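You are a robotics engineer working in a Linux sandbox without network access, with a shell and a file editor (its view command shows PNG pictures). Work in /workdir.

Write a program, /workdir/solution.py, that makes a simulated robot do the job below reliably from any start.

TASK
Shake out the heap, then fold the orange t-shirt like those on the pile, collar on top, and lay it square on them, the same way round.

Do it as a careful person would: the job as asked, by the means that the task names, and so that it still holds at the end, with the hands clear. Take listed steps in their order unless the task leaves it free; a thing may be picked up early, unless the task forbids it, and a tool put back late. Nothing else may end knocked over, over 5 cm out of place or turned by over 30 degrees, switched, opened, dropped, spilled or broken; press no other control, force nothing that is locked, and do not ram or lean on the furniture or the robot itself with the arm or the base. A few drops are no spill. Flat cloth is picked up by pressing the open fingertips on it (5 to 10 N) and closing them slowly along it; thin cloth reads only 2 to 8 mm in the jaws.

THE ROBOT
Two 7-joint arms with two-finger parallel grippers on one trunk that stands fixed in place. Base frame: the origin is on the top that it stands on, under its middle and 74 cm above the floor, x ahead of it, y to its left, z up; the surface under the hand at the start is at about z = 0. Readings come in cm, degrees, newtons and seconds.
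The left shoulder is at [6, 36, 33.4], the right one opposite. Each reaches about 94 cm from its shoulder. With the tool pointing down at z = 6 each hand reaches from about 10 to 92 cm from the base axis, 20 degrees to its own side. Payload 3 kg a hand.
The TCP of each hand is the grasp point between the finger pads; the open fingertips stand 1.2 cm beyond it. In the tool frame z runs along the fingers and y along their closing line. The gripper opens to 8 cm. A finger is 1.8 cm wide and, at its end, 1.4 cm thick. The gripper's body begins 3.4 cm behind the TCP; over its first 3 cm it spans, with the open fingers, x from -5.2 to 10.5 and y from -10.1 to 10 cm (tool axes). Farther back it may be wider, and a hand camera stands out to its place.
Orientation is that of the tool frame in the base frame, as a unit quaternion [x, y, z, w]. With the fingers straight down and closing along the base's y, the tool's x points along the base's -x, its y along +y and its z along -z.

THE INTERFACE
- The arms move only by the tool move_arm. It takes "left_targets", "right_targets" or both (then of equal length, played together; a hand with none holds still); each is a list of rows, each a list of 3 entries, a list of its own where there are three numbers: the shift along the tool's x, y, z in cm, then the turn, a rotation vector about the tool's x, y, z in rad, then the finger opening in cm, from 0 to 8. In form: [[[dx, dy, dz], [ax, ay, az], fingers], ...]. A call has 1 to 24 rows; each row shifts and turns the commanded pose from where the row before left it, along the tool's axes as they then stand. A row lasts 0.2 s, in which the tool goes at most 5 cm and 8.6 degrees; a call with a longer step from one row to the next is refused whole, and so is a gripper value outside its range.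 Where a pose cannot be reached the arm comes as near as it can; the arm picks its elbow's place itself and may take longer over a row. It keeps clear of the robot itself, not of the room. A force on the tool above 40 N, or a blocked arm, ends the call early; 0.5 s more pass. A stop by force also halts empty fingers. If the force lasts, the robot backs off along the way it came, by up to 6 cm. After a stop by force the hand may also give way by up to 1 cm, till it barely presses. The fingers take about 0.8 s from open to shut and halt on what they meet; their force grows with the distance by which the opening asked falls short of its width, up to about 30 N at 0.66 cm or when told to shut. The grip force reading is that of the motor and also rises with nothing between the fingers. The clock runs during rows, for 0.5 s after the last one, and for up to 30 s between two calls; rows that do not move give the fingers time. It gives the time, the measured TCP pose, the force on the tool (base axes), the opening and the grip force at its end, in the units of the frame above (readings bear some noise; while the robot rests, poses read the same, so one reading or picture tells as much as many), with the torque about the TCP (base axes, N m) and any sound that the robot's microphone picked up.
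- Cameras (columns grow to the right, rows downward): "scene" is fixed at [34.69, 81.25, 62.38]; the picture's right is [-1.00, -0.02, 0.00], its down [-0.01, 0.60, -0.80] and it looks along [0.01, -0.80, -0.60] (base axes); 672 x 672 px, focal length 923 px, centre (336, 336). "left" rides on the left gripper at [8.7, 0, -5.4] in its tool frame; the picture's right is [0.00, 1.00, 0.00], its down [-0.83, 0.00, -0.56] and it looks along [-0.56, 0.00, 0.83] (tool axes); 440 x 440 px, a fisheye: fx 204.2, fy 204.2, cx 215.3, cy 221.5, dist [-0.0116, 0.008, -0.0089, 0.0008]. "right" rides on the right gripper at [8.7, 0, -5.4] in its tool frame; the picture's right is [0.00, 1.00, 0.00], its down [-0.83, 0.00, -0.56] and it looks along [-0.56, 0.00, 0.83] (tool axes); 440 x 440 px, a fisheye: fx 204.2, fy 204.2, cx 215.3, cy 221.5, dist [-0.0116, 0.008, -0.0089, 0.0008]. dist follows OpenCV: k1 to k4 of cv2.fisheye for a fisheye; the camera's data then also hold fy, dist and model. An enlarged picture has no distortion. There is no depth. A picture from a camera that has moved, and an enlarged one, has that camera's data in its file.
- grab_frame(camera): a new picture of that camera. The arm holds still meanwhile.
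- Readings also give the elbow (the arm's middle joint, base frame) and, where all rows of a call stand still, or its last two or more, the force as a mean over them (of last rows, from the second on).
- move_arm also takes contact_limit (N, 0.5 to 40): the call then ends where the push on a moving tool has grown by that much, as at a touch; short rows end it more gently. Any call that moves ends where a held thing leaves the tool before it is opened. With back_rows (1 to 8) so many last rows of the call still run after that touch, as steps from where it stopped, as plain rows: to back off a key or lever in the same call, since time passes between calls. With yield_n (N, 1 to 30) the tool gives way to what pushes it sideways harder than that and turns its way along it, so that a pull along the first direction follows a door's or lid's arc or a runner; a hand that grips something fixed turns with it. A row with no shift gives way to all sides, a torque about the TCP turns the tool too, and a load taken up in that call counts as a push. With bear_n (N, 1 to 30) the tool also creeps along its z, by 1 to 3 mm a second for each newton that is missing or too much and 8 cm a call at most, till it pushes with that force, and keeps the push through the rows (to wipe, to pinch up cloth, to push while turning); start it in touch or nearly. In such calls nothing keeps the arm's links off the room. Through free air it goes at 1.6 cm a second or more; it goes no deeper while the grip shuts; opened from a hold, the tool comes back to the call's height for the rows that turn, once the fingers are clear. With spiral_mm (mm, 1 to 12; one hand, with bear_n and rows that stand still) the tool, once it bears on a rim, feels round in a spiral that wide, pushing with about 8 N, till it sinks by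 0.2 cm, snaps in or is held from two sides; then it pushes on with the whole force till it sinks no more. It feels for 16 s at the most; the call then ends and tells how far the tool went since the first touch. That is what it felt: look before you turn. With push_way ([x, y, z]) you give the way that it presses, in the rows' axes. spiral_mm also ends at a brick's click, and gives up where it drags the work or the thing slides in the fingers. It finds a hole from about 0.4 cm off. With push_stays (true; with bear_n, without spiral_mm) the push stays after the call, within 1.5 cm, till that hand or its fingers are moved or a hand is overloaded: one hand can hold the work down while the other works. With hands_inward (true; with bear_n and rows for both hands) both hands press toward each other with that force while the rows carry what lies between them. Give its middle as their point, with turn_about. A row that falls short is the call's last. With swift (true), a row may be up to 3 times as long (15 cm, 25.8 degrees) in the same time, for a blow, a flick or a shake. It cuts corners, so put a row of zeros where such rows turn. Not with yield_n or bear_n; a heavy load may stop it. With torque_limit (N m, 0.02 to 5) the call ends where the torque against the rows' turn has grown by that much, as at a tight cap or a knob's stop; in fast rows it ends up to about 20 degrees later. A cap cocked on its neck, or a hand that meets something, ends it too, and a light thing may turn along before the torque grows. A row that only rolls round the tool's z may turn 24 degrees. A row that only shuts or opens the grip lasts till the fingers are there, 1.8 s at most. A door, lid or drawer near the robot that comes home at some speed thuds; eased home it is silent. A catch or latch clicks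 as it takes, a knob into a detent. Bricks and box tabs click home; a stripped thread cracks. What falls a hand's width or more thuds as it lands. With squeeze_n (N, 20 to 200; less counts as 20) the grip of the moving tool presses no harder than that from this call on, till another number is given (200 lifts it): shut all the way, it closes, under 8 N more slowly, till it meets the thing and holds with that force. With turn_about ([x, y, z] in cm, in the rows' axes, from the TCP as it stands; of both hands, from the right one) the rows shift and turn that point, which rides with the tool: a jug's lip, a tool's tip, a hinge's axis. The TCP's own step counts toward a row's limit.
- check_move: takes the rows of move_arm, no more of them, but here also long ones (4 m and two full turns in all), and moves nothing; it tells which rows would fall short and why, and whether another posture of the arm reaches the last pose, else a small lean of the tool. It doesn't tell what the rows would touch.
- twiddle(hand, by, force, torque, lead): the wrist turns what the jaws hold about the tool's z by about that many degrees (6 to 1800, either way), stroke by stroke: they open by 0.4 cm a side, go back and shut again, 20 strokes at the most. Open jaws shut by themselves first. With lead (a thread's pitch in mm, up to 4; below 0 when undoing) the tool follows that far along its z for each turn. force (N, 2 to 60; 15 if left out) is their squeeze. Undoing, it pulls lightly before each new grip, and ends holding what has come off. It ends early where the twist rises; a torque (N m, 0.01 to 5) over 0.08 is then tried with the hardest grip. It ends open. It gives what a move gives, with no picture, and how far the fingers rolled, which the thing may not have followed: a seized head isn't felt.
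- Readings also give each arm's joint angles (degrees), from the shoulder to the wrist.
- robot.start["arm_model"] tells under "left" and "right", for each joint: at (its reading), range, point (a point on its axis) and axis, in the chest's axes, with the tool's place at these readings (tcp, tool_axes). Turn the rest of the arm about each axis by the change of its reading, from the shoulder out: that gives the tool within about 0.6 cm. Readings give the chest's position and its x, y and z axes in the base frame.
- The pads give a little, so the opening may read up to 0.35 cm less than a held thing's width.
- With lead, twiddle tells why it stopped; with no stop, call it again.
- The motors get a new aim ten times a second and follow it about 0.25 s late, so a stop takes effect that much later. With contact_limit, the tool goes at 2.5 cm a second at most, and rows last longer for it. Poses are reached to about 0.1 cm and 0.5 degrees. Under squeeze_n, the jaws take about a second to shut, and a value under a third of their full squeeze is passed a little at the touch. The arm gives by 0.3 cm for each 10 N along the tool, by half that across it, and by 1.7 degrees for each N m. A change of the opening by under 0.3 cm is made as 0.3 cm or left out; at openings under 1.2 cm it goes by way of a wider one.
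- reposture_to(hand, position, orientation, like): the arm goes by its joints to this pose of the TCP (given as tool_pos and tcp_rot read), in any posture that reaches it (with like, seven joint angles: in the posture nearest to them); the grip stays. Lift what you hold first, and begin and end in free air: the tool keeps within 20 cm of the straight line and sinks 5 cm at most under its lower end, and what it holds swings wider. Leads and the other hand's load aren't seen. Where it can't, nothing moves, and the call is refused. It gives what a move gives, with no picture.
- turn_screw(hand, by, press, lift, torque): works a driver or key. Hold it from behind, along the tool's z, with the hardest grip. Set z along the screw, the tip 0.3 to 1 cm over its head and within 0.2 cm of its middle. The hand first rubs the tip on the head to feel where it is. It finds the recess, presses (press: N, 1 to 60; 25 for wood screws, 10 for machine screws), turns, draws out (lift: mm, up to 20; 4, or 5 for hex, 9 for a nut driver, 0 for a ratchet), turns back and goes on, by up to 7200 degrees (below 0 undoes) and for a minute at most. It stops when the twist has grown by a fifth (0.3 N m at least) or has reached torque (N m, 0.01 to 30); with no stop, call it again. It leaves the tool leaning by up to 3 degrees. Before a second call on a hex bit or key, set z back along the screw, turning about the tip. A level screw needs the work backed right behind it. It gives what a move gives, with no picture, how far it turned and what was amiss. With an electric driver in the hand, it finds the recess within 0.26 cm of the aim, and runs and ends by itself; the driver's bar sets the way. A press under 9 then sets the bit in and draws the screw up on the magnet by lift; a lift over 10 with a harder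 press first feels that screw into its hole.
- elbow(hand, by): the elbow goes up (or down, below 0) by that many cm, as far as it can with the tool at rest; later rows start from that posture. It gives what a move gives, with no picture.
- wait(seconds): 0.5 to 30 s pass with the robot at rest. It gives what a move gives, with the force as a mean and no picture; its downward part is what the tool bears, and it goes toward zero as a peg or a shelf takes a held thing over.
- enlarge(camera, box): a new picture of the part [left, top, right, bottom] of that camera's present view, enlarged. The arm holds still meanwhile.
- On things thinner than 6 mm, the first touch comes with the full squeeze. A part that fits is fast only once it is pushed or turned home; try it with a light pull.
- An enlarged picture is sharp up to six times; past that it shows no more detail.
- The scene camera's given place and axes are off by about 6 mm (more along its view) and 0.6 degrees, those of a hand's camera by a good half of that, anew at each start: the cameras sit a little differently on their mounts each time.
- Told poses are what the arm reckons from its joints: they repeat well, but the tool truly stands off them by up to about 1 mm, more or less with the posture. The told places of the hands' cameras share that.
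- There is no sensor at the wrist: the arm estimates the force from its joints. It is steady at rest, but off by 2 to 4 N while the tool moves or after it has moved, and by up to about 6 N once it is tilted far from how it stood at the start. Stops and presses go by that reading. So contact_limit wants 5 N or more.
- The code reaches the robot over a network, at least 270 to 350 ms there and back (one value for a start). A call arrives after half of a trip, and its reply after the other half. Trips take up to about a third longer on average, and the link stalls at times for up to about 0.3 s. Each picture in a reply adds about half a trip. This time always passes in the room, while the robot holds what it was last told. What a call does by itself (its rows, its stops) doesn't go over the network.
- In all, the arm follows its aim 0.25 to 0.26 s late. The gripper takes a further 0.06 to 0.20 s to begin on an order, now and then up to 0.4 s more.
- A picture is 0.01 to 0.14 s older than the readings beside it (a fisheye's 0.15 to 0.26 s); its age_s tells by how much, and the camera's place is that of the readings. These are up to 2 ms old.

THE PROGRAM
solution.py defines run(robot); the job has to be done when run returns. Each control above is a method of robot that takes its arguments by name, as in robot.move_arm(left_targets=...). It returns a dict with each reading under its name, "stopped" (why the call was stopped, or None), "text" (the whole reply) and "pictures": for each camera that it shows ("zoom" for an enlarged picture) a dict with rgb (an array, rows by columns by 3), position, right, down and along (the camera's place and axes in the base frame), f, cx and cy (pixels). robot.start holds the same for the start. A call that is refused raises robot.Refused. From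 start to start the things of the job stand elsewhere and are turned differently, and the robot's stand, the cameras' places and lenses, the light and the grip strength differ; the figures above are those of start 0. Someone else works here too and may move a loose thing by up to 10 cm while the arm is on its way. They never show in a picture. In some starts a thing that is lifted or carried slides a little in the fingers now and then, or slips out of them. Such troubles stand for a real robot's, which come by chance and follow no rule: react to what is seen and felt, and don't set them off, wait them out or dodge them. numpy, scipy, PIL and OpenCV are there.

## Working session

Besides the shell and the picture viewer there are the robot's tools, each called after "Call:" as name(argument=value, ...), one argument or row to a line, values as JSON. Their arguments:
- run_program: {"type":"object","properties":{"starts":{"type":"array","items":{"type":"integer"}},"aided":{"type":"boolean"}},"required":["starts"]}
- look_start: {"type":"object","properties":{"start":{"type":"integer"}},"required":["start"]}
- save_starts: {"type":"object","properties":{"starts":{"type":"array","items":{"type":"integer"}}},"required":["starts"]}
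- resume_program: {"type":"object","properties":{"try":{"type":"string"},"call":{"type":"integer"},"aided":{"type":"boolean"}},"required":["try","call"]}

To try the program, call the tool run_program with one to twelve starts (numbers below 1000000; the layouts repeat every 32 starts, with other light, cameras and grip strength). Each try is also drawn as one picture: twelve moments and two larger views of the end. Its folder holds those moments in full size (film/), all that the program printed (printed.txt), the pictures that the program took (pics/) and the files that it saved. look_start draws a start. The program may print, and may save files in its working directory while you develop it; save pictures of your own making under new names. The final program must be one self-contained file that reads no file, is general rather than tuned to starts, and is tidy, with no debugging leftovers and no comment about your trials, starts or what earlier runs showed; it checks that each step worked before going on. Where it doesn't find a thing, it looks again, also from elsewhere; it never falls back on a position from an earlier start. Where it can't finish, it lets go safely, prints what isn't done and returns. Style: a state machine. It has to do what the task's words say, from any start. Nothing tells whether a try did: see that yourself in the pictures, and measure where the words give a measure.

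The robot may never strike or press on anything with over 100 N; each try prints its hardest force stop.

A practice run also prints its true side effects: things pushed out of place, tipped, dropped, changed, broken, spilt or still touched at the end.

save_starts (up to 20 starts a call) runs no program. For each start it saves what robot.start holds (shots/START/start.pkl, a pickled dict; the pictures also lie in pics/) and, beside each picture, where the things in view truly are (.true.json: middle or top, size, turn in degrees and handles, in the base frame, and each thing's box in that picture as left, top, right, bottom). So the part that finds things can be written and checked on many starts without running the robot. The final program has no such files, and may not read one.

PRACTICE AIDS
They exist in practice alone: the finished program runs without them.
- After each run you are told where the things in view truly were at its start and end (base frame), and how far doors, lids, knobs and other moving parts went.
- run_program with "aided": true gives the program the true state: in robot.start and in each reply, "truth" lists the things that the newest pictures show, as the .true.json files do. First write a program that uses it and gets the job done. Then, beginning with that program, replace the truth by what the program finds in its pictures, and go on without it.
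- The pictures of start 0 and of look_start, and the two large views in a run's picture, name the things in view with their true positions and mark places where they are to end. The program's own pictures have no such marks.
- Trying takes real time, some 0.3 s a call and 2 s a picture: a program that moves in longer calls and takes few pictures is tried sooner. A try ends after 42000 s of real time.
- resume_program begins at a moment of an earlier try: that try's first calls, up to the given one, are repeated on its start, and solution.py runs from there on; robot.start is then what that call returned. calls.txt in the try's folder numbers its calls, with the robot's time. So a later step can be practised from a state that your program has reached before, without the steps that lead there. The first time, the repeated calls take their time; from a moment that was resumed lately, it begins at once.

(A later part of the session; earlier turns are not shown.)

```bash
cd /workdir && sed -n 1,340p src/d_task.py
```

```text
# ---------------------------------------------------------------- the job

PRESS_HEIGHT = 2.3
EDGE_BITE = 1.0         # how far inside an edge the open jaws are centred
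EDGE_DRIFT = 1.6        # their shift while closing, which keeps the finger on the cloth still
END_BITE = 4.8          # how much of a thick pack's end is gathered between the jaws
FOLD_SHIFT = 1.6        # how far that grip moves a fold toward its upper half
HEM_MARGIN = 1.7        # how far above the hem the shirt's sides are taken to spread it
HEM_ROOM = 9.0          # what jaws that close along the shirt need between its hem and the wall
SPLAY = 25.0            # how far the wrists of two hands side by side lean apart
PILE_RIM = 0.7          # the lower shirts stand out of the top one by this much
TIME_FOR_FRESH_STARTS = 650.0
TIME_LIMIT = 1000.0


def closing_along(way):
    """The yaw at which the fingers close along this direction."""
    return bearing(way) - 90


def turns_of(yaws):
    """Every way round that the hands can be turned with their fingers closing along the same lines."""
    choices = [[wrapped(yaw, 180) + half_turn for half_turn in (-180, 0, 180)] for yaw in yaws.values()]
    return [dict(zip(yaws, choice)) for choice in product(*choices)]


def pair(x, y, z, span, yaws):
    """A step with the closed hands side by side, span apart."""
    return {h: Aim(vec(x, y + SIDE[h] * span / 2, z), yaws[h], 0.0) for h in HANDS}


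def arc(starts, ends, count, rise=0.75):
    """Steps that swing held cloth over a fold line, from the start aims to the end aims."""
    steps = []
    for angle in np.pi * np.arange(1, count + 1) / count:
        step = {}
        for hand, end in ends.items():
            chord = end.place - starts[hand].place
            place = starts[hand].place + chord * (1 - np.cos(angle)) / 2
            step[hand] = end.to(place + [0, 0, rise * np.linalg.norm(chord) / 2 * np.sin(angle)])
        steps.append(step)
    return steps


class Job:
    """The state machine: each state is a method that returns the next state's name.

    Every state that handles the shirt is followed by one that looks at the outcome and chooses the next.
    """
    LOOKING_STATES = ("survey", "inspect", "inspect_sides", "inspect_packet", "check")

    def __init__(self, robot):
        self.arms = Arms(robot)
        self.room = self.arms.room
        self.table_colours = {hand: PlanView(robot.start["pictures"][hand], 0, (22, 48, -10, 50)).table_colour
                              for hand in HANDS}
        self.start_picture = robot.start["pictures"]["right"]
        self.shirt_near = vec(38, 28)
        self.shirt = self.ends = self.hem = self.spread = self.packet = self.handle = self.side = None
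        self.strip_length = 0.0
        self.history = []       # the steps carried out since the shirt was last hung up by one corner
        self.trail = []         # the way that the hands have come with the cloth
        self.last_look = "survey"
        self.troubles = 0
        self.left_to_do = "the shirt is not shaken out, folded or laid on the pile"

    # ------------------------------------------------------------ looking

    def view(self, hand, picture, height, box=None):
        box = box or (2, self.room.wall - 0.5, self.room.right + 0.5, self.room.left - 0.5)
        return PlanView(picture, height, box, self.table_colours[hand])

    def lookout(self, over):
        return Aim(vec(np.clip(over[0] + 4, 34, self.room.wall - 13), over[1], 38), 0.0, 8.0, (10.0, 0.0))

    def out_of_the_way(self, hand, ys):
        """Where a hand waits while the other one works at these distances to the left."""
        y = SIDE[hand] * max(np.max(SIDE[hand] * np.asarray(ys)) + 29, 20)
        return self.lookout((32, np.clip(y, self.room.right + 14, self.room.left - 4)))

    def go_look(self, hand, over):
        """Takes one camera over a place, and the other hand out of its way."""
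        y = np.clip(over[1], self.room.right + 16, self.room.left - 14)
        goal = {hand: self.lookout((over[0], y)), OTHER[hand]: self.out_of_the_way(OTHER[hand], y)}
        if any(np.linalg.norm(goal[h].place - self.arms.place(h)) > 3 or abs(self.arms.aims[h].yaw) > 5
               for h in HANDS):
            self.travel(goal)

    def travel(self, goal):
        """Moves empty hands through the air; when their ways cross, one after the other."""
        self.arms.raise_elbows()
        here = self.arms.aims
        clear = {h: here[h].to(at(here[h].place, max(here[h].place[2], 13))) for h in HANDS}
        over = {h: aim.to(at(aim.place, max(aim.place[2], 13))) for h, aim in goal.items()}
        routes = [[clear, over]]
        routes += [[clear, {first: over[first]}, over] for first in HANDS]
        routes += [[clear, {first: over[first].to(over[first].place + [0, 14 * SIDE[first], 8])},
                    {OTHER[first]: over[OTHER[first]]}, over] for first in HANDS]
        least = self.room.effort([clear, over])
        efforts = []
        for route in routes:
            efforts.append(self.room.effort(self.arms.track(route, 8.0)[1:]))
            if efforts[-1] < least + 6:
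                break
        self.arms.move(routes[int(np.argmin(efforts))], mind_elbows=True)

    def orange_things(self, hand, picture, height):
        view = self.view(hand, picture, height)
        shapes = view.blobs(view.orange(), 60)
        return [shape for shape in shapes
                if shape.area > 220 or all(np.linalg.norm(shape.centre - pot) > 9 for pot in self.room.pots)]

    def find_shirt(self, height=0.6):
        """The shirt's outline, seen from straight above."""
        places = [self.shirt_near, vec(36, 30), vec(36, 0), vec(36, -32), vec(56, 10)]
        centred = False
        while places:
            over = places.pop(0)
            hand = "left" if over[1] > -12 else "right"
            self.go_look(hand, over)
            shapes = self.orange_things(hand, self.arms.picture(hand), height)
            if not shapes:
                continue
            self.shirt_near = shapes[0].centre
            if not centred and np.linalg.norm(self.lookout(self.shirt_near).place - self.arms.place(hand)) > 7:
                places.insert(0, self.shirt_near)
                centred = True
                continue
            rim = shapes[0].outline[::8]
            rim = rim + 2.5 * (rim - self.shirt_near) / np.linalg.norm(rim - self.shirt_near, axis=1)[:, None]
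            picture = self.arms.picture(hand, np.c_[rim, np.full(len(rim), height)])
            self.shirt = (self.orange_things(hand, picture, height) or shapes)[0]
            return self.shirt
        raise Trouble("the orange shirt is nowhere to be seen")

    def find_pile(self):
        """Measures the pile and notes the pots beside it."""
        known = [self.room.pile.centre] if self.room.pile else []
        for over in known + [vec(34, -32), vec(50, -40), vec(30, -15), vec(36, 20)]:
            hand = "right" if over[1] < 10 else "left"
            self.go_look(hand, over)
            picture = self.arms.picture(hand)
            pile = find_pile(self.view(hand, picture, PILE_HEIGHT - 0.2))
            if pile:
                self.room.pile = pile
                tops = self.view(hand, picture, POT_HEIGHT - 2)
                self.room.pots = [shape.centre for shape in tops.blobs(tops.orange(), 50)
                                  if shape.area < 220 and shape.centre[1] < pile.centre[1]]
                return pile
        raise Trouble("the pile is nowhere to be seen")

    def pile_edge(self, near=0.0, far=200.0):
        """How far to the left the pile reaches between these distances from the robot."""
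        pile = self.room.pile
        side = np.array([pile.place(a * pile.length, b * pile.width)
                         for a in np.linspace(-0.52, 0.52, 15) for b in np.linspace(-0.5, 0.56, 9)])
        return max(side[(side[:, 0] > near) & (side[:, 0] < far), 1], default=-60.0)

    def off_the_pile(self, place, way):
        """The first place along this way where open fingers have room beside the pile, unless it lies on it."""
        pile = self.room.pile
        places = [place + step * way for step in range(5)]
        return next((p for p in places if pile.covers(p) or pile.excess(p) > 4), places[-1])

    def fold_line(self, down):
        """How far from the middle the sides are folded. The lower half is a little narrower, to stay hidden."""
        return (self.room.pile.width + PILE_RIM) / 2 - np.interp(down, [CUFF_DOWN, SHIRT_LENGTH], [-0.15, 0.7])

    def room_at_the_hem(self):
        return self.room.wall - self.spread.place(self.spread.length, 0)[0]

    def lowest_grip(self, margin):
        """How far down the shirt its sides are taken: above a turned-back hem, and this far from the wall."""
        length = self.spread.length
        return min(length - max(2.5, (SHIRT_LENGTH - length) / 2), self.room.wall - margin - self.spread.top[0])

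    def edge(self, side, ideal, first, last):
        """Of the points between first and last that lie about farthest out on a side, the one nearest to ideal.

        All are distances down from the collar; the point comes as its distances down and out.
        """
        outline = self.shirt.outline
        down, aside = self.spread.local(outline)
        aside = np.where((down > first) & (down < last), SIDE[side] * aside, -100)
        by_the_pile = np.array([self.room.pile.excess(point) < 3.5 for point in outline])
        index = np.argmin(np.abs(down - ideal) - 0.5 * aside + 100 * (aside < aside.max() - 3) + 20 * by_the_pile)
        return down[index], aside[index]

    def overhangs(self, side, margin=5.0, cuff=CUFF_DOWN):
        """Where to take the hem's part and the sleeve's part of a side, if they lie well beyond the fold line."""
        lowest = self.lowest_grip(margin)
        points = [self.edge(side, lowest, ARMPIT_DOWN + 3, lowest + 0.3), self.edge(side, cuff, 0, ARMPIT_DOWN)]
        return [(down, aside) for down, aside in points if aside > self.fold_line(down) + 1.5]

    def end_grips(self, middle, way, span, height, lean):
        """Grips, still without a yaw, for the end of a thick pack that faces this way.

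        One finger of each hand stands on the pack and stays there; the other one comes from beyond its end.
        """
        across = leftward(left_of(way))
        ahead, aside = ((self.shirt.outline - middle) @ np.stack([way, across], 1)).T
        off_line = {h: np.maximum(np.abs(aside - SIDE[h] * span / 2) - 0.9, 0) for h in HANDS}
        ends = {h: ahead[np.argmax(ahead - 20 * off_line[h])] for h in HANDS}
        anchor = min(ends.values()) - END_BITE
        gaps = {h: min(ends[h] + 1.1 - anchor, 8.0) for h in HANDS}
        return {h: Aim(at(middle + (anchor + gaps[h] / 2) * way + SIDE[h] * span / 2 * across, height), 0.0, gaps[h],
                       tuple(SPLAY * SIDE[h] * across + lean * way), True, (0.4 - gaps[h] / 2) * way) for h in HANDS}

    # ------------------------------------------------------------ handling

    def with_idle_hand(self, plan):
        """A plan (a list of steps) completed by a waiting place for the hand that it doesn't use."""
        idle = {OTHER[h]: self.out_of_the_way(OTHER[h], [step[h].place[1] for step in plan])
                for h in plan[0] if OTHER[h] not in plan[0]}
        return [{**step, **idle} for step in plan]

    def easiest(self, plans, drawbacks=None):
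        """The plan that strains the arms least; after trouble, the runners-up get their turn."""
        efforts = np.array([self.room.effort(self.with_idle_hand(plan)) for plan in plans])
        if not plans or efforts.min() >= IMPOSSIBLE:
            raise Trouble("the hands have no room to take the shirt there")
        efforts += [sum(abs(aim.yaw) for aim in plan[0].values()) / 200 for plan in plans]
        efforts += drawbacks or 0
        good = [index for index in np.argsort(efforts) if efforts[index] < efforts.min() + 10 + 20 * self.troubles]
        return plans[good[self.troubles % len(good)]]

    def take(self, plan, least=0.0, force=7.0):
        """Pinches the cloth at a plan's first step, and makes sure that every hand has some.

        At the first go, it has to be at least that thick.
        """
        for _ in range(3):
            for hand in plan[0]:
                if self.arms.twist(hand) > 60:
                    # There the upper arm stands upright, and can roll back without a swing of the elbow.
                    self.go_look(hand, (32, -7 * SIDE[hand]))
            self.travel(self.with_idle_hand(plan)[0])
            if max(map(self.arms.twist, plan[0])) <= 60:
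                break
        if min(self.arms.pinch(plan[0], force).values()) < max(0.08, least * (not self.troubles)):
            raise Trouble("a pinch caught too little cloth")
        self.trail = [{h: self.arms.aims[h].to(self.arms.place(h) + [0, 0, 1]) for h in plan[0]}]

    def carry(self, steps, slack=1.5, **options):
        """Moves with the cloth held, to within slack of the last step, and makes sure that it is still held."""
        hands = list(self.trail[0])
        lift_off = list(self.trail) if len(self.trail) == 1 else []
        self.trail += [{h: step[h] for h in hands} for step in steps]
        steps = lift_off + steps
        for tries_left in (2, 1, 0):
            try:
                self.arms.move(steps, **options)
                break
            except Trouble as trouble:
                misses = [max(np.linalg.norm(self.arms.place(h) - step[h].place) for h in hands) for step in steps]
                if misses[-1] < slack:
                    break
                if not (tries_left and isinstance(trouble, FellShort)):
                    raise
                steps = steps[np.argmin(misses) + (min(misses) < 6):] or steps[-1:]
        if any(self.arms.gap(hand) < 0.05 for hand in hands):
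            raise Trouble("the cloth slipped out of the fingers")

    def let_go(self, hands, opening=3.0, stroke=(0, 0)):
        """Opens the hands, strokes the cloth that they held flat, draws the fingers out, and lifts them."""
        arms, self.trail = self.arms, []
        ways_out = {}
        for hand in hands:
            # Back along the fingers, but no nearer to the other hand.
            back, inward = -arms.axes(hand)[:, 2], at(unit((arms.place(OTHER[hand]) - arms.place(hand))[:2]), 0)
            ways_out[hand] = back - max(back @ inward, 0) * inward
        with suppress(Trouble):
            arms.move([{**{h: arms.aims[h].to(arms.place(h) + out * ways_out[h] + share * at(stroke, 0), gap=opening)
                           for h in hands}, "rows": rows}
                       for out, share, rows in ((0.2, 0, 3), (0.7, 0.2, 1), (0.7, 1, 2), (4.5, 1, 1))], keep_lean=True)
        if any(arms.gap(hand) < opening / 2 for hand in hands):
            arms.move([{h: arms.aims[h].to(arms.place(h), gap=opening) for h in hands}], keep_lean=True)
        with suppress(Trouble):
            arms.move([{h: arms.aims[h].to(arms.place(h) + [0, 0, 6], lean=tuple(arms.lean(h))) for h in hands}])

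    def shake(self):
        held = {hand: self.arms.aims[hand] for hand in self.trail[0]}
        jerks = [{h: aim.to(aim.place - [0, 0, dip]) for h, aim in held.items()} for dip in (9, 9, 0, 0) * 2]
        self.arms.move(jerks, speed=12.0, keep_lean=True, swift=True)

    def start_afresh(self, handle):
        """Has the shirt hung up again by the corner near this place."""
        self.handle = handle
        self.left_to_do = "the shirt is not folded or laid on the pile"
        return "hang"

    # ------------------------------------------------------------ states: shaking out

    def survey(self):
        """Finds the walls, the table's edge and the pile."""
        self.arms.move([{h: aim.to(at(aim.place, 38)) for h, aim in self.arms.aims.items()}], keep_lean=True)
        x, y, _ = self.start_picture["position"]
        self.room.wall = table_end(self.view("right", self.start_picture, 0, (x - 5, 110, y - 15, y + 15)),
                                   0, 1) or self.room.wall
        self.go_look("right", (32, -30))
        left, right = (self.arms.picture(hand) for hand in HANDS)
        self.room.wall = table_end(self.view("right", right, 0, (25, 110, -22, 8)), 0, 1) or self.room.wall
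        self.room.left = table_end(self.view("left", left, 0, (16, 45, 20, 100)), 1, 1) or self.room.left
        self.room.right = -100.0
        beyond_pile = self.find_pile().corners()[:, 1].min() - 3
        self.room.right = table_end(self.view("right", right, 0, (14, 45, -100, beyond_pile)), 1, -1) or -60.0
        shapes = self.orange_things("left", left, 3.0)
        if shapes:
            self.shirt_near = shapes[0].centre
        return "inspect"

    def inspect(self):
        """Looks how the shirt lies, and chooses what brings it nearer to lying open."""
        shirt = self.find_shirt()
        if not self.history:
            return "hang"
        just_hung = self.history[-1] == "hang"
        self.hem = find_hem(shirt)
        if self.hem and not just_hung:
            return "spread_out"
        self.ends = far_ends(shirt) if just_hung else next_ends(shirt)
        # It is drawn out to its full length only if it hung by a cuff or by a corner of the hem.
        long_enough = np.linalg.norm(self.ends[0] - self.ends[1]) > (40 if just_hung else 28)
        if long_enough and self.history.count("shake_open") < 4:
            return "shake_open"
        return self.start_afresh(far_ends(shirt)[0])

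    def hang(self):
        """Lifts the shirt by one corner, shakes it, and draws it out along the table."""
        x, end = min(38.0, self.room.wall - 19), max(-18.0, self.pile_edge(20, 48) + 7)
        corners = flaps(self.shirt)
        if self.handle is not None:
            corners.sort(key=lambda flap: np.linalg.norm(flap[0] - self.handle))
        plans, drawbacks = [], []
        for rank, (corner, along, inward) in enumerate(corners[:3]):
            grip = corner + 2.3 * along + 1.3 * inward
            height = PRESS_HEIGHT + 1.0 * bool(self.history) + PILE_HEIGHT * self.room.pile.covers(grip)
            above = np.maximum(grip + 8 * unit(self.shirt.centre - corner), [32, -100])
            turn = wrapped(90 - bearing(self.shirt.centre - corner))
```

```bash
cd /workdir && sed -n 340,700p src/d_task.py; cat tools/build.py
```

```text
            turn = wrapped(90 - bearing(self.shirt.centre - corner))
            for hand, share in product(HANDS, (1, 0)):
                for yaws in turns_of({hand: closing_along(along)}):
                    first, last = yaws[hand], yaws[hand] + share * turn
                    plans.append([{hand: Aim(at(grip, height), first, 3.0, tuple(-15 * inward), exact=True)},
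                                  {hand: Aim(at(grip, 22), first, 0.0)}, {hand: Aim(at(above, 55), last, 0.0)},
                                  {hand: Aim(vec(x, end + 36, 57), last, 0.0)}, {hand: Aim(vec(x, end, 3), last, 0.0)}])
                    drawbacks.append((30 if self.handle is None else 150) * rank + 6 * (1 - share))
        plan = self.easiest(plans, drawbacks)
        hanging, drawn_out = plan[-2:]
        self.take(plan)
        self.history, self.handle = [], None
        self.carry(plan[1:-1], mind_elbows=True)
        self.shake()
        self.carry([{h: aim.to(aim.place + [0, 2, -12]) for h, aim in hanging.items()},
                    {h: aim.to(aim.place + [0, 2, 6]) for h, aim in drawn_out.items()}, drawn_out])
        self.let_go(drawn_out)
        self.shirt_near = vec(x, end + 22)
        return "inspect"

    def shake_open(self):
        """Holds the shirt up by two ends, shakes it open, and lays it down with its lower end to the wall."""
        ends = dict(zip(HANDS, self.ends))
        inward = {h: self.shirt.inward(ends[h]) for h in HANDS}
        grips = {h: self.off_the_pile(ends[h] + 2.4 * inward[h], inward[h]) for h in HANDS}
        # Close to the wall, there is room only for the gripper's narrow side.
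        closing = {h: bearing(inward[h]) if grips[h][0] < self.room.wall - 9.5 else 0.0 for h in HANDS}
        span = min(np.linalg.norm(grips["left"] - grips["right"]) + 0.5, SLEEVE_SPAN - 3)
        turns = {h: wrapped(-SIDE[h] * 90 - bearing(inward[h])) for h in HANDS}
        y = max(0.0, self.pile_edge() + 22)
        far = min(54.0, self.room.wall - 11)

        def plan_for(yaws, share, near):
            after = {h: yaws[h] + share * turns[h] for h in HANDS}
            lay = [(far - 5, 50), (far, 35), (near, max(near + 33 - far, 7)), (near, 7)]
            return ([{h: Aim(at(grips[h], PRESS_HEIGHT), yaws[h], 4.0, exact=True) for h in HANDS}]
                    + [pair(x, y, z, span, after) for x, z in lay])

        choices = list(product(turns_of(closing), (1, 0.4), (0, 3, 6)))
        plan = self.easiest([plan_for(yaws, share, max(far - 24, 22) + more) for yaws, share, more in choices],
                            [20 * (1 - share) + 3 * more for _, share, more in choices])
        self.take(plan)
        self.carry([{h: aim.to(at(aim.place, 20), gap=0.0) for h, aim in plan[0].items()}, plan[1]],
                   mind_elbows=True)
        self.shake()
        self.carry(plan[2:])
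        self.let_go(HANDS)
        self.shirt_near = vec(far - 14, y)
        return "inspect"

    def spread_out(self):
        """Shakes the shirt by its sides at the hem, and spreads it back up with the collar toward the robot.

        The collar touches down near the robot, and is drawn along a little so that it lies flat.
        """
        hem, outline, wall = self.hem, self.shirt.outline, self.room.wall
        outward = {h: SIDE[h] * leftward(left_of(hem.up)) for h in HANDS}
        # Near the wall the sides are taken higher up: the fingers need room, and so does the collar by the mast.
        farthest = hem.middle[0] + abs(hem.up[1]) * hem.width / 2
        margin = max(HEM_MARGIN, farthest + 4.5 - wall, SHIRT_LENGTH + 11.5 - wall)
        grips = {}
        for hand in HANDS:
            beside = hem.middle + margin * hem.up + (hem.width / 2 + 1) * outward[hand]
            grips[hand] = outline[np.argmin(np.linalg.norm(outline - beside, axis=1))] - EDGE_BITE * outward[hand]
        span = np.linalg.norm(grips["left"] - grips["right"]) - 2 * EDGE_DRIFT + 0.7
        turn = wrapped(90 - bearing(outward["left"]))
        hang = SHIRT_LENGTH - margin - 1.8
        far = min(np.clip(wall - HEM_ROOM - 3.5, 50.5, 60), wall - max(4.3, margin + 0.5))

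        def plan_for(yaws, near):
            y = max(0.0, self.pile_edge() + 20, self.pile_edge(near + 8, near + 32) + 26.5)
            swing = [(max(29 - near, 12), 13), (3, 4), (0, 2), (5, -2.5), (13, -9)]
            lay = [(near + x, hang + z) for x, z in swing] + [(far, 3.0), (far, 2.6)]
            return ([{h: Aim(at(grips[h], PRESS_HEIGHT), yaws[h], 3.5, exact=True, drift=-EDGE_DRIFT * outward[h])
                      for h in HANDS}] + [pair(x, y, z, span, {h: yaws[h] + turn for h in HANDS}) for x, z in lay])

        choices = list(product(turns_of(dict.fromkeys(HANDS, closing_along(outward["left"]))), (0, 1.5, 3, 5, 8)))
        plan = self.easiest([plan_for(yaws, max(7.0, far - hang - 7) + more) for yaws, more in choices],
                            [5 * more for _, more in choices])
        self.take(plan)
        self.carry([{h: aim.to(at(self.arms.place(h)[:2] + 6 * hem.up, 22), gap=0.0,
                               yaw=(aim.yaw + plan[1][h].yaw) / 2) for h, aim in plan[0].items()}, plan[1]],
                   mind_elbows=True)
        self.shake()
        self.carry([plan[2], {**plan[3], "rows": 3}, {**plan[3], "rows": 2}], slack=6.0, speed=3.5)
        self.carry(plan[4:], slack=6.0, speed=9.5, swift=True)
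        self.let_go(HANDS)
        self.spread = Spread(np.mean([plan[-1][h].place[:2] for h in HANDS], 0) - [hang, 0], vec(1, 0))
        self.shirt_near = self.spread.place(SHIRT_LENGTH / 2, 0)
        self.left_to_do = "the shirt is not folded or laid on the pile"
        return "inspect_sides"

    # ------------------------------------------------------------ states: folding

    def inspect_sides(self):
        """Looks at the shirt lying back up, and chooses whether to lay it anew or what to fold."""
        since_laid = list(takewhile(lambda step: step != "spread_out", self.history[::-1]))
        folds = {side: since_laid.count(f"fold_side {side}") for side in HANDS}
        shirt = self.find_shirt(0.6 + 0.15 * sum(map(bool, folds.values())))
        reach = {side: self.fold_line(SHIRT_LENGTH) if folds[side] else SHIRT_HALF_WIDTH - 0.5 for side in HANDS}
        self.spread = spread = fit_spread(shirt, self.spread, (reach["left"] - reach["right"]) / 2)
        self.shirt_near = spread.place(spread.length / 2, 0)
        if find_sun(shirt) is not None and not since_laid:
            return self.start_afresh(spread.place(CUFF_DOWN, CUFF_ASIDE))
        if spread.length < 30 or abs(bearing(spread.down)) > 20 or self.troubles > 3:
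            return self.start_afresh(spread.place(CUFF_DOWN, -CUFF_ASIDE))
        crumpled = shirt.area < 0.8 * SHIRT_AREA
        if not since_laid and (crumpled or not spread.collar_shows or abs(bearing(spread.down)) > 9):
            self.hem = find_hem(shirt) or Hem(spread.place(spread.length, 0), -spread.down, 2 * SHIRT_HALF_WIDTH)
            if self.history.count("spread_out") < 3 - crumpled:
                return "spread_out"
            if crumpled:
                return self.start_afresh(spread.place(CUFF_DOWN, -CUFF_ASIDE))
        if "draw_in" not in since_laid:
            self.strip_length = spread.length
            for self.side in HANDS:
                if self.overhangs(self.side) and folds[self.side] < 3:
                    return "fold_side"
        return "draw_in" if self.room_at_the_hem() < HEM_ROOM and since_laid.count("draw_in") < 3 else "fold_hem"

    def fold_side(self):
        """Folds what lies beyond one side's fold line onto the back, one hand at the hem and one at the cuff."""
        spread, way = self.spread, SIDE[self.side]

        def plan_for(points, yaws):
            grips, ends = {}, {}
            for hand, (down, aside) in points.items():
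                # Part of the flap goes into the roll of the fold, which is looser where one hand works alone.
                line, alone = self.fold_line(down), len(points) == 1
                end = line - max((0.88 - 0.03 * way) * (aside - EDGE_BITE - EDGE_DRIFT - line) + 1.8 * alone, 2.6)
                grips[hand] = Aim(at(spread.place(down, way * (aside - EDGE_BITE)), PRESS_HEIGHT), yaws[hand], 3.5,
                                  exact=True, drift=-EDGE_DRIFT * way * left_of(spread.down))
                ends[hand] = Aim(at(spread.place(down, way * end), 2.8 - 0.2 * way), yaws[hand], 0.0)
            return [grips] + arc(grips, ends, 2)

        # Where the hem lies close to the wall, the hands may take the side higher up.
        higher = [(6, CUFF_DOWN), (7, CUFF_DOWN), (7, 10), (8, 10)] if self.room_at_the_hem() < 5 else []
        parts = len(self.overhangs(self.side))
        plans, drawbacks = [], []
        for rank, (margin, cuff) in enumerate([(5, CUFF_DOWN)] + higher):
            points = self.overhangs(self.side, margin, cuff)
            for hands in [("left",), ("right",), *permutations(HANDS)][:2 * len(points)]:
                for yaws in turns_of(dict.fromkeys(hands, bearing(spread.down))):
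                    plans.append(plan_for(dict(zip(hands, points)), yaws))
                    drawbacks.append(45 * (parts - len(hands)) + 2 * rank)
        plan = self.easiest(plans, drawbacks)
        self.take(plan)
        self.carry(arc(self.arms.aims, plan[-1], 8))
        self.let_go(plan[0])
        return "inspect_sides"

    def draw_in(self):
        """Draws the strip's end away from the wall by its sides. That leaves a wave in it, and room behind the hem."""
        spread, shift = self.spread, HEM_ROOM + 2.2 - self.room_at_the_hem()

        def plan_for(skew, down, yaws):
            """The jaws close askew, since the two grippers have no room in line."""
            grips, ends = {}, {}
            for hand in HANDS:
                drift = -SIDE[hand] * left_of(heading(bearing(spread.down) + skew))
                edge = self.edge(hand, down, down - 1, down + 1)[1]
                place = spread.place(down - drift @ spread.down, SIDE[hand] * (edge - 0.9))
                grips[hand] = Aim(at(place, 2.7), yaws[hand], 5.0, (0, 15 * SIDE[hand]), True, drift)
                ends[hand] = grips[hand].to(at(place + drift - shift * spread.down, 3.2), gap=0.0)
            return [grips] + arc(grips, ends, 2)

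        lowest = min(spread.length - 8, self.room.wall - 11 - spread.top[0])
        choices = [(skew, lowest - less, yaws) for skew, less in product((-42, 42, -28, 28), (0, 2))
                   for yaws in turns_of(dict.fromkeys(HANDS, bearing(spread.down) + skew))]
        plan = self.easiest([plan_for(*choice) for choice in choices], [2 * (lowest - down) for _, down, _ in choices])
        self.take(plan, force=8.0)
        self.carry(arc(self.arms.aims, plan[-1], 6), speed=3.0)
        self.let_go(HANDS)
        return "inspect_sides"

    def fold_hem(self):
        """Takes the strip by its end, and folds its lower half up over the back."""
        spread, pile = self.spread, self.room.pile
        low, wave = spread.length - END_BITE, max(self.strip_length - spread.length, 0)
        edges = [self.edge(h, low, low - 1, low + 1)[1] for h in HANDS]
        span = np.clip(sum(edges) - 4.6, 11.5, 13)
        end = self.end_grips(spread.place(low, (edges[0] - edges[1]) / 2), spread.down, span, 2.7, 0)
        taken = np.mean([spread.local(grip.place[:2] + grip.drift)[0] for grip in end.values()]) + 0.88 * wave
        landing = pile.length + SHIRT_LENGTH / 2 + 4.2 - taken

        def plan_for(yaws):
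            grips = {h: replace(grip, yaw=yaws[h]) for h, grip in end.items()}
            ends = {h: Aim(at(spread.place(landing, SIDE[h] * (span / 2 + 0.4)), 4.4), yaws[h], 0.0,
                           tuple(SPLAY * SIDE[h] * left_of(spread.down) + 15 * spread.down)) for h in HANDS}
            return [grips] + arc(grips, ends, 2)

        plan = self.easiest([plan_for(yaws) for yaws in turns_of(dict.fromkeys(HANDS, closing_along(spread.down)))])
        self.take(plan, least=0.2, force=8.0)
        # The hands rise until a wave in the strip is taken up, and then follow the same arc as without one.
        taut = {h: aim.to(aim.place + at(wave * spread.down, 0)) for h, aim in self.arms.aims.items()}
        self.carry([step for step in arc(taut, plan[-1], 14) if step["left"].place[0] < self.arms.place("left")[0]],
                   speed=4.0)
        self.let_go(HANDS, 4.0, -4.5 * spread.down)
        self.shirt_near = spread.place(pile.length / 2, 0)
        self.left_to_do = "the shirt is folded but not laid on the pile"
        return "inspect_packet"

    # ------------------------------------------------------------ states: laying it on the pile

    def inspect_packet(self):
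        """Measures the pile once more, and the folded shirt lying face down."""
        with suppress(Trouble):
            self.find_pile()
        pile, shirt = self.room.pile, self.find_shirt(1.3)
        self.packet = packet = box_around(shirt, -self.spread.down)
        if pile.covers(packet.centre):
            return "check"
        if packet.length > 30 and self.history.count("fold_hem") < 3:
            return "inspect_sides"
        if (abs(packet.length + FOLD_SHIFT - pile.length - PILE_RIM) < 3.5 and abs(packet.width - pile.width) < 4
                and packet.excess(shirt.outline) < 4 and self.troubles <= 3):
            return "stack"
        return self.start_afresh(packet.place(-packet.length / 2, -packet.width / 2))

    def stack(self):
        """Lifts the folded shirt by its fold, and lays it on the pile collar first, which turns its front up.

        Where the hands reach that far, the collar touches down beyond its place, so that the front is drawn smooth.
        """
        packet, pile = self.packet, self.room.pile
        floor = PILE_HEIGHT * pile.covers(packet.centre)
        # What counts is the length from the collar to the fold. A hem that lies beyond the collar is drawn back.
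        upper_half = self.spread.local(packet.place(-packet.length / 2, 0))[0]
        length = packet.length + (1.2 if floor else np.clip(upper_half - packet.length, -2.5, 1) + 0.5)
        span, hang = np.clip(packet.width - 4.8, 12, 13.5), length - 1.4
        across = leftward(left_of(packet.forward))
        fold = self.end_grips(packet.centre, -packet.forward, span, floor + 2.8, 5 if floor else 10)
        turn = wrapped(bearing(pile.forward) - bearing(packet.forward), 180)

        def over_pile(ahead, z, yaws):
            return {h: Aim(at(pile.place(ahead, SIDE[h] * (span / 2 + 0.4)), PILE_HEIGHT + z), yaws[h] + turn, 0.0,
                           tuple(SPLAY * SIDE[h] * left_of(pile.forward))) for h in HANDS}

        def plans_for(yaws):
            grips = {h: replace(grip, yaw=yaws[h]) for h, grip in fold.items()}
            lift = [{h: aim.to(at(aim.place[:2] + aim.drift + back * packet.forward + 0.4 * SIDE[h] * across, z),
                               gap=0.0, lean=tuple(SPLAY * SIDE[h] * across)) for h, aim in grips.items()}
                    for back, z in ((1.5, floor + 10), (6.5, floor + 19), (3.5, PILE_HEIGHT + hang + 3.5))]
            short = next((short for short in np.arange(0, 6, 0.5)
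                          if self.room.effort([over_pile(length / 2 + 3.5 - short, hang + 0.5, yaws)]) < 40), 6)
            far, near = length / 2 + 3.5 - short, 5.3 - length / 2 - np.clip(short - 2.2, 0, 1.0)
            back = max(2.5 - short, 1.0)
            lay = [(far, hang + 3.2), (far, hang + 0.5), (far - back, hang - 1.7), (far - back - 7, hang - 8.7)]
            return [([grips] + lift + [over_pile(ahead, z, yaws) for ahead, z in
                                       lay + [(near + 2.8 + early, 5.6 + early), (near + early, 3.2 + early)]],
                     5 * early + 8 * short) for early in (0, 1.3, 2.6, 4)]

        choices = [choice for yaws in turns_of(dict.fromkeys(HANDS, closing_along(packet.forward)))
                   for choice in plans_for(yaws)]
        plan = self.easiest(*zip(*choices))
        self.take(plan, least=0.55, force=9.0)
        self.carry(plan[1:5], slack=3.0, speed=4.0, mind_elbows=True)
        self.carry(plan[5:], slack=4.0, speed=3.0)
        self.shirt_near, self.last_look = pile.centre, "check"
        self.let_go(HANDS, 3.5, -3 * pile.forward)
        return "check"

    def check(self):
        """Compares the laid shirt with the pile under it."""
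        pile = self.room.pile
        shirt = with_print(self.find_shirt(PILE_HEIGHT + 1.0))
        self.packet = laid = box_around(shirt, pile.forward)
        sizes = vec(laid.length - pile.length, laid.width - pile.width) - PILE_RIM
        edges = np.abs(pile.local(laid.centre)) + np.abs(sizes) / 2
        showing = max((laid.excess(part.outline) for part in shirt.view.blobs(shirt.view.teal(), 10)), default=0.0)
        askew = abs(wrapped(bearing(laid.forward) - bearing(pile.forward)))
        # The print lies at its place only if the front is smooth and the collar is neither bent down nor aside.
        sun = find_sun(shirt)
        smooth = sun is not None and np.abs(laid.local(sun) - [laid.length / 2 - SUN_DOWN, 0]).max() < 1.8
        collar = find_collar(shirt, -laid.forward)
        centred = collar is None or abs(laid.local(collar)[1]) < 2.3
        neat = smooth and centred and np.abs(sizes).max() < 2.2 and laid.excess(shirt.outline) < 1.5
        lays = self.history.count("stack")
        if neat and max(*edges, showing) < (2.0 if lays < 2 else 2.4) and askew < 8:
            self.left_to_do = None
            return "done"
        self.left_to_do = "the shirt does not lie neat and square on the pile"
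        if neat and lays < 3 and self.troubles < 3:
            return "stack"
        if self.arms.readings["time_s"] > TIME_FOR_FRESH_STARTS:
            return "done"
        return self.start_afresh(laid.place(-laid.length / 2, laid.width / 2))

    # ------------------------------------------------------------ states: trouble

    def recover(self):
        """Takes whatever is still held back the way it came, lets go, and has the shirt looked at again."""
        trail, self.trail = self.trail, []
        if trail and any(self.arms.gap(hand) > 0.05 for hand in trail[0]):
            reached = np.argmin([sum(np.linalg.norm(aim.place - self.arms.place(h)) for h, aim in step.items())
                                 for step in trail])
            self.arms.move(trail[max(reached - 1, 0)::-1])
        busy = [hand for hand in HANDS if self.arms.gap(hand) < 2.5 or self.arms.place(hand)[2] < 10]
        if busy:
            with suppress(Trouble):
                eased = {h: self.arms.aims[h].to(self.arms.place(h) + [0, 0, 1]) for h in busy}
                self.arms.move([eased], keep_lean=True)
            self.let_go(busy)
        return self.last_look

    def give_up(self):
        """Opens the hands where they are and lifts them clear."""
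        for hand in HANDS:
            with suppress(Trouble):
                self.let_go([hand])
        return "done"

    def run(self, state="survey"):
        while state != "done":
            if state in self.LOOKING_STATES:
                self.last_look = state
                if self.troubles > 12 or (self.arms.readings["time_s"] > TIME_LIMIT and state != "check"):
                    state = "give_up"
            try:
                following = getattr(self, state)()
                if state not in self.LOOKING_STATES and state != "recover":
                    self.history.append(f"{state} {self.side}" if state == "fold_side" else state)
                    self.troubles = 0
            except Trouble as trouble:
                print(f"{state}: {trouble}")
                self.troubles += 1
                following = "recover" if self.troubles <= 14 else "give_up"
            state = following
        print(f"Not done: {self.left_to_do}." if self.left_to_do else "The shirt lies folded on the pile.")


def run(robot):
    Job(robot).run()
import glob,sys
# build.py final | build.py "dict(stop=[..],resume=('013_start0',24))" [extra.py]
src=''.join(open(f).read() for f in sorted(glob.glob('/workdir/src/[a-z]_*.py')))
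if sys.argv[1]!='final':
    src+=open('/workdir/tools/hooks.py').read().replace('__CFG__',sys.argv[1])
    for f in sys.argv[2:]: src+=open(f).read()
open('/workdir/solution.py','w').write(src);compile(src,'s','exec');print(len(src.split('\n')),'lines')
```

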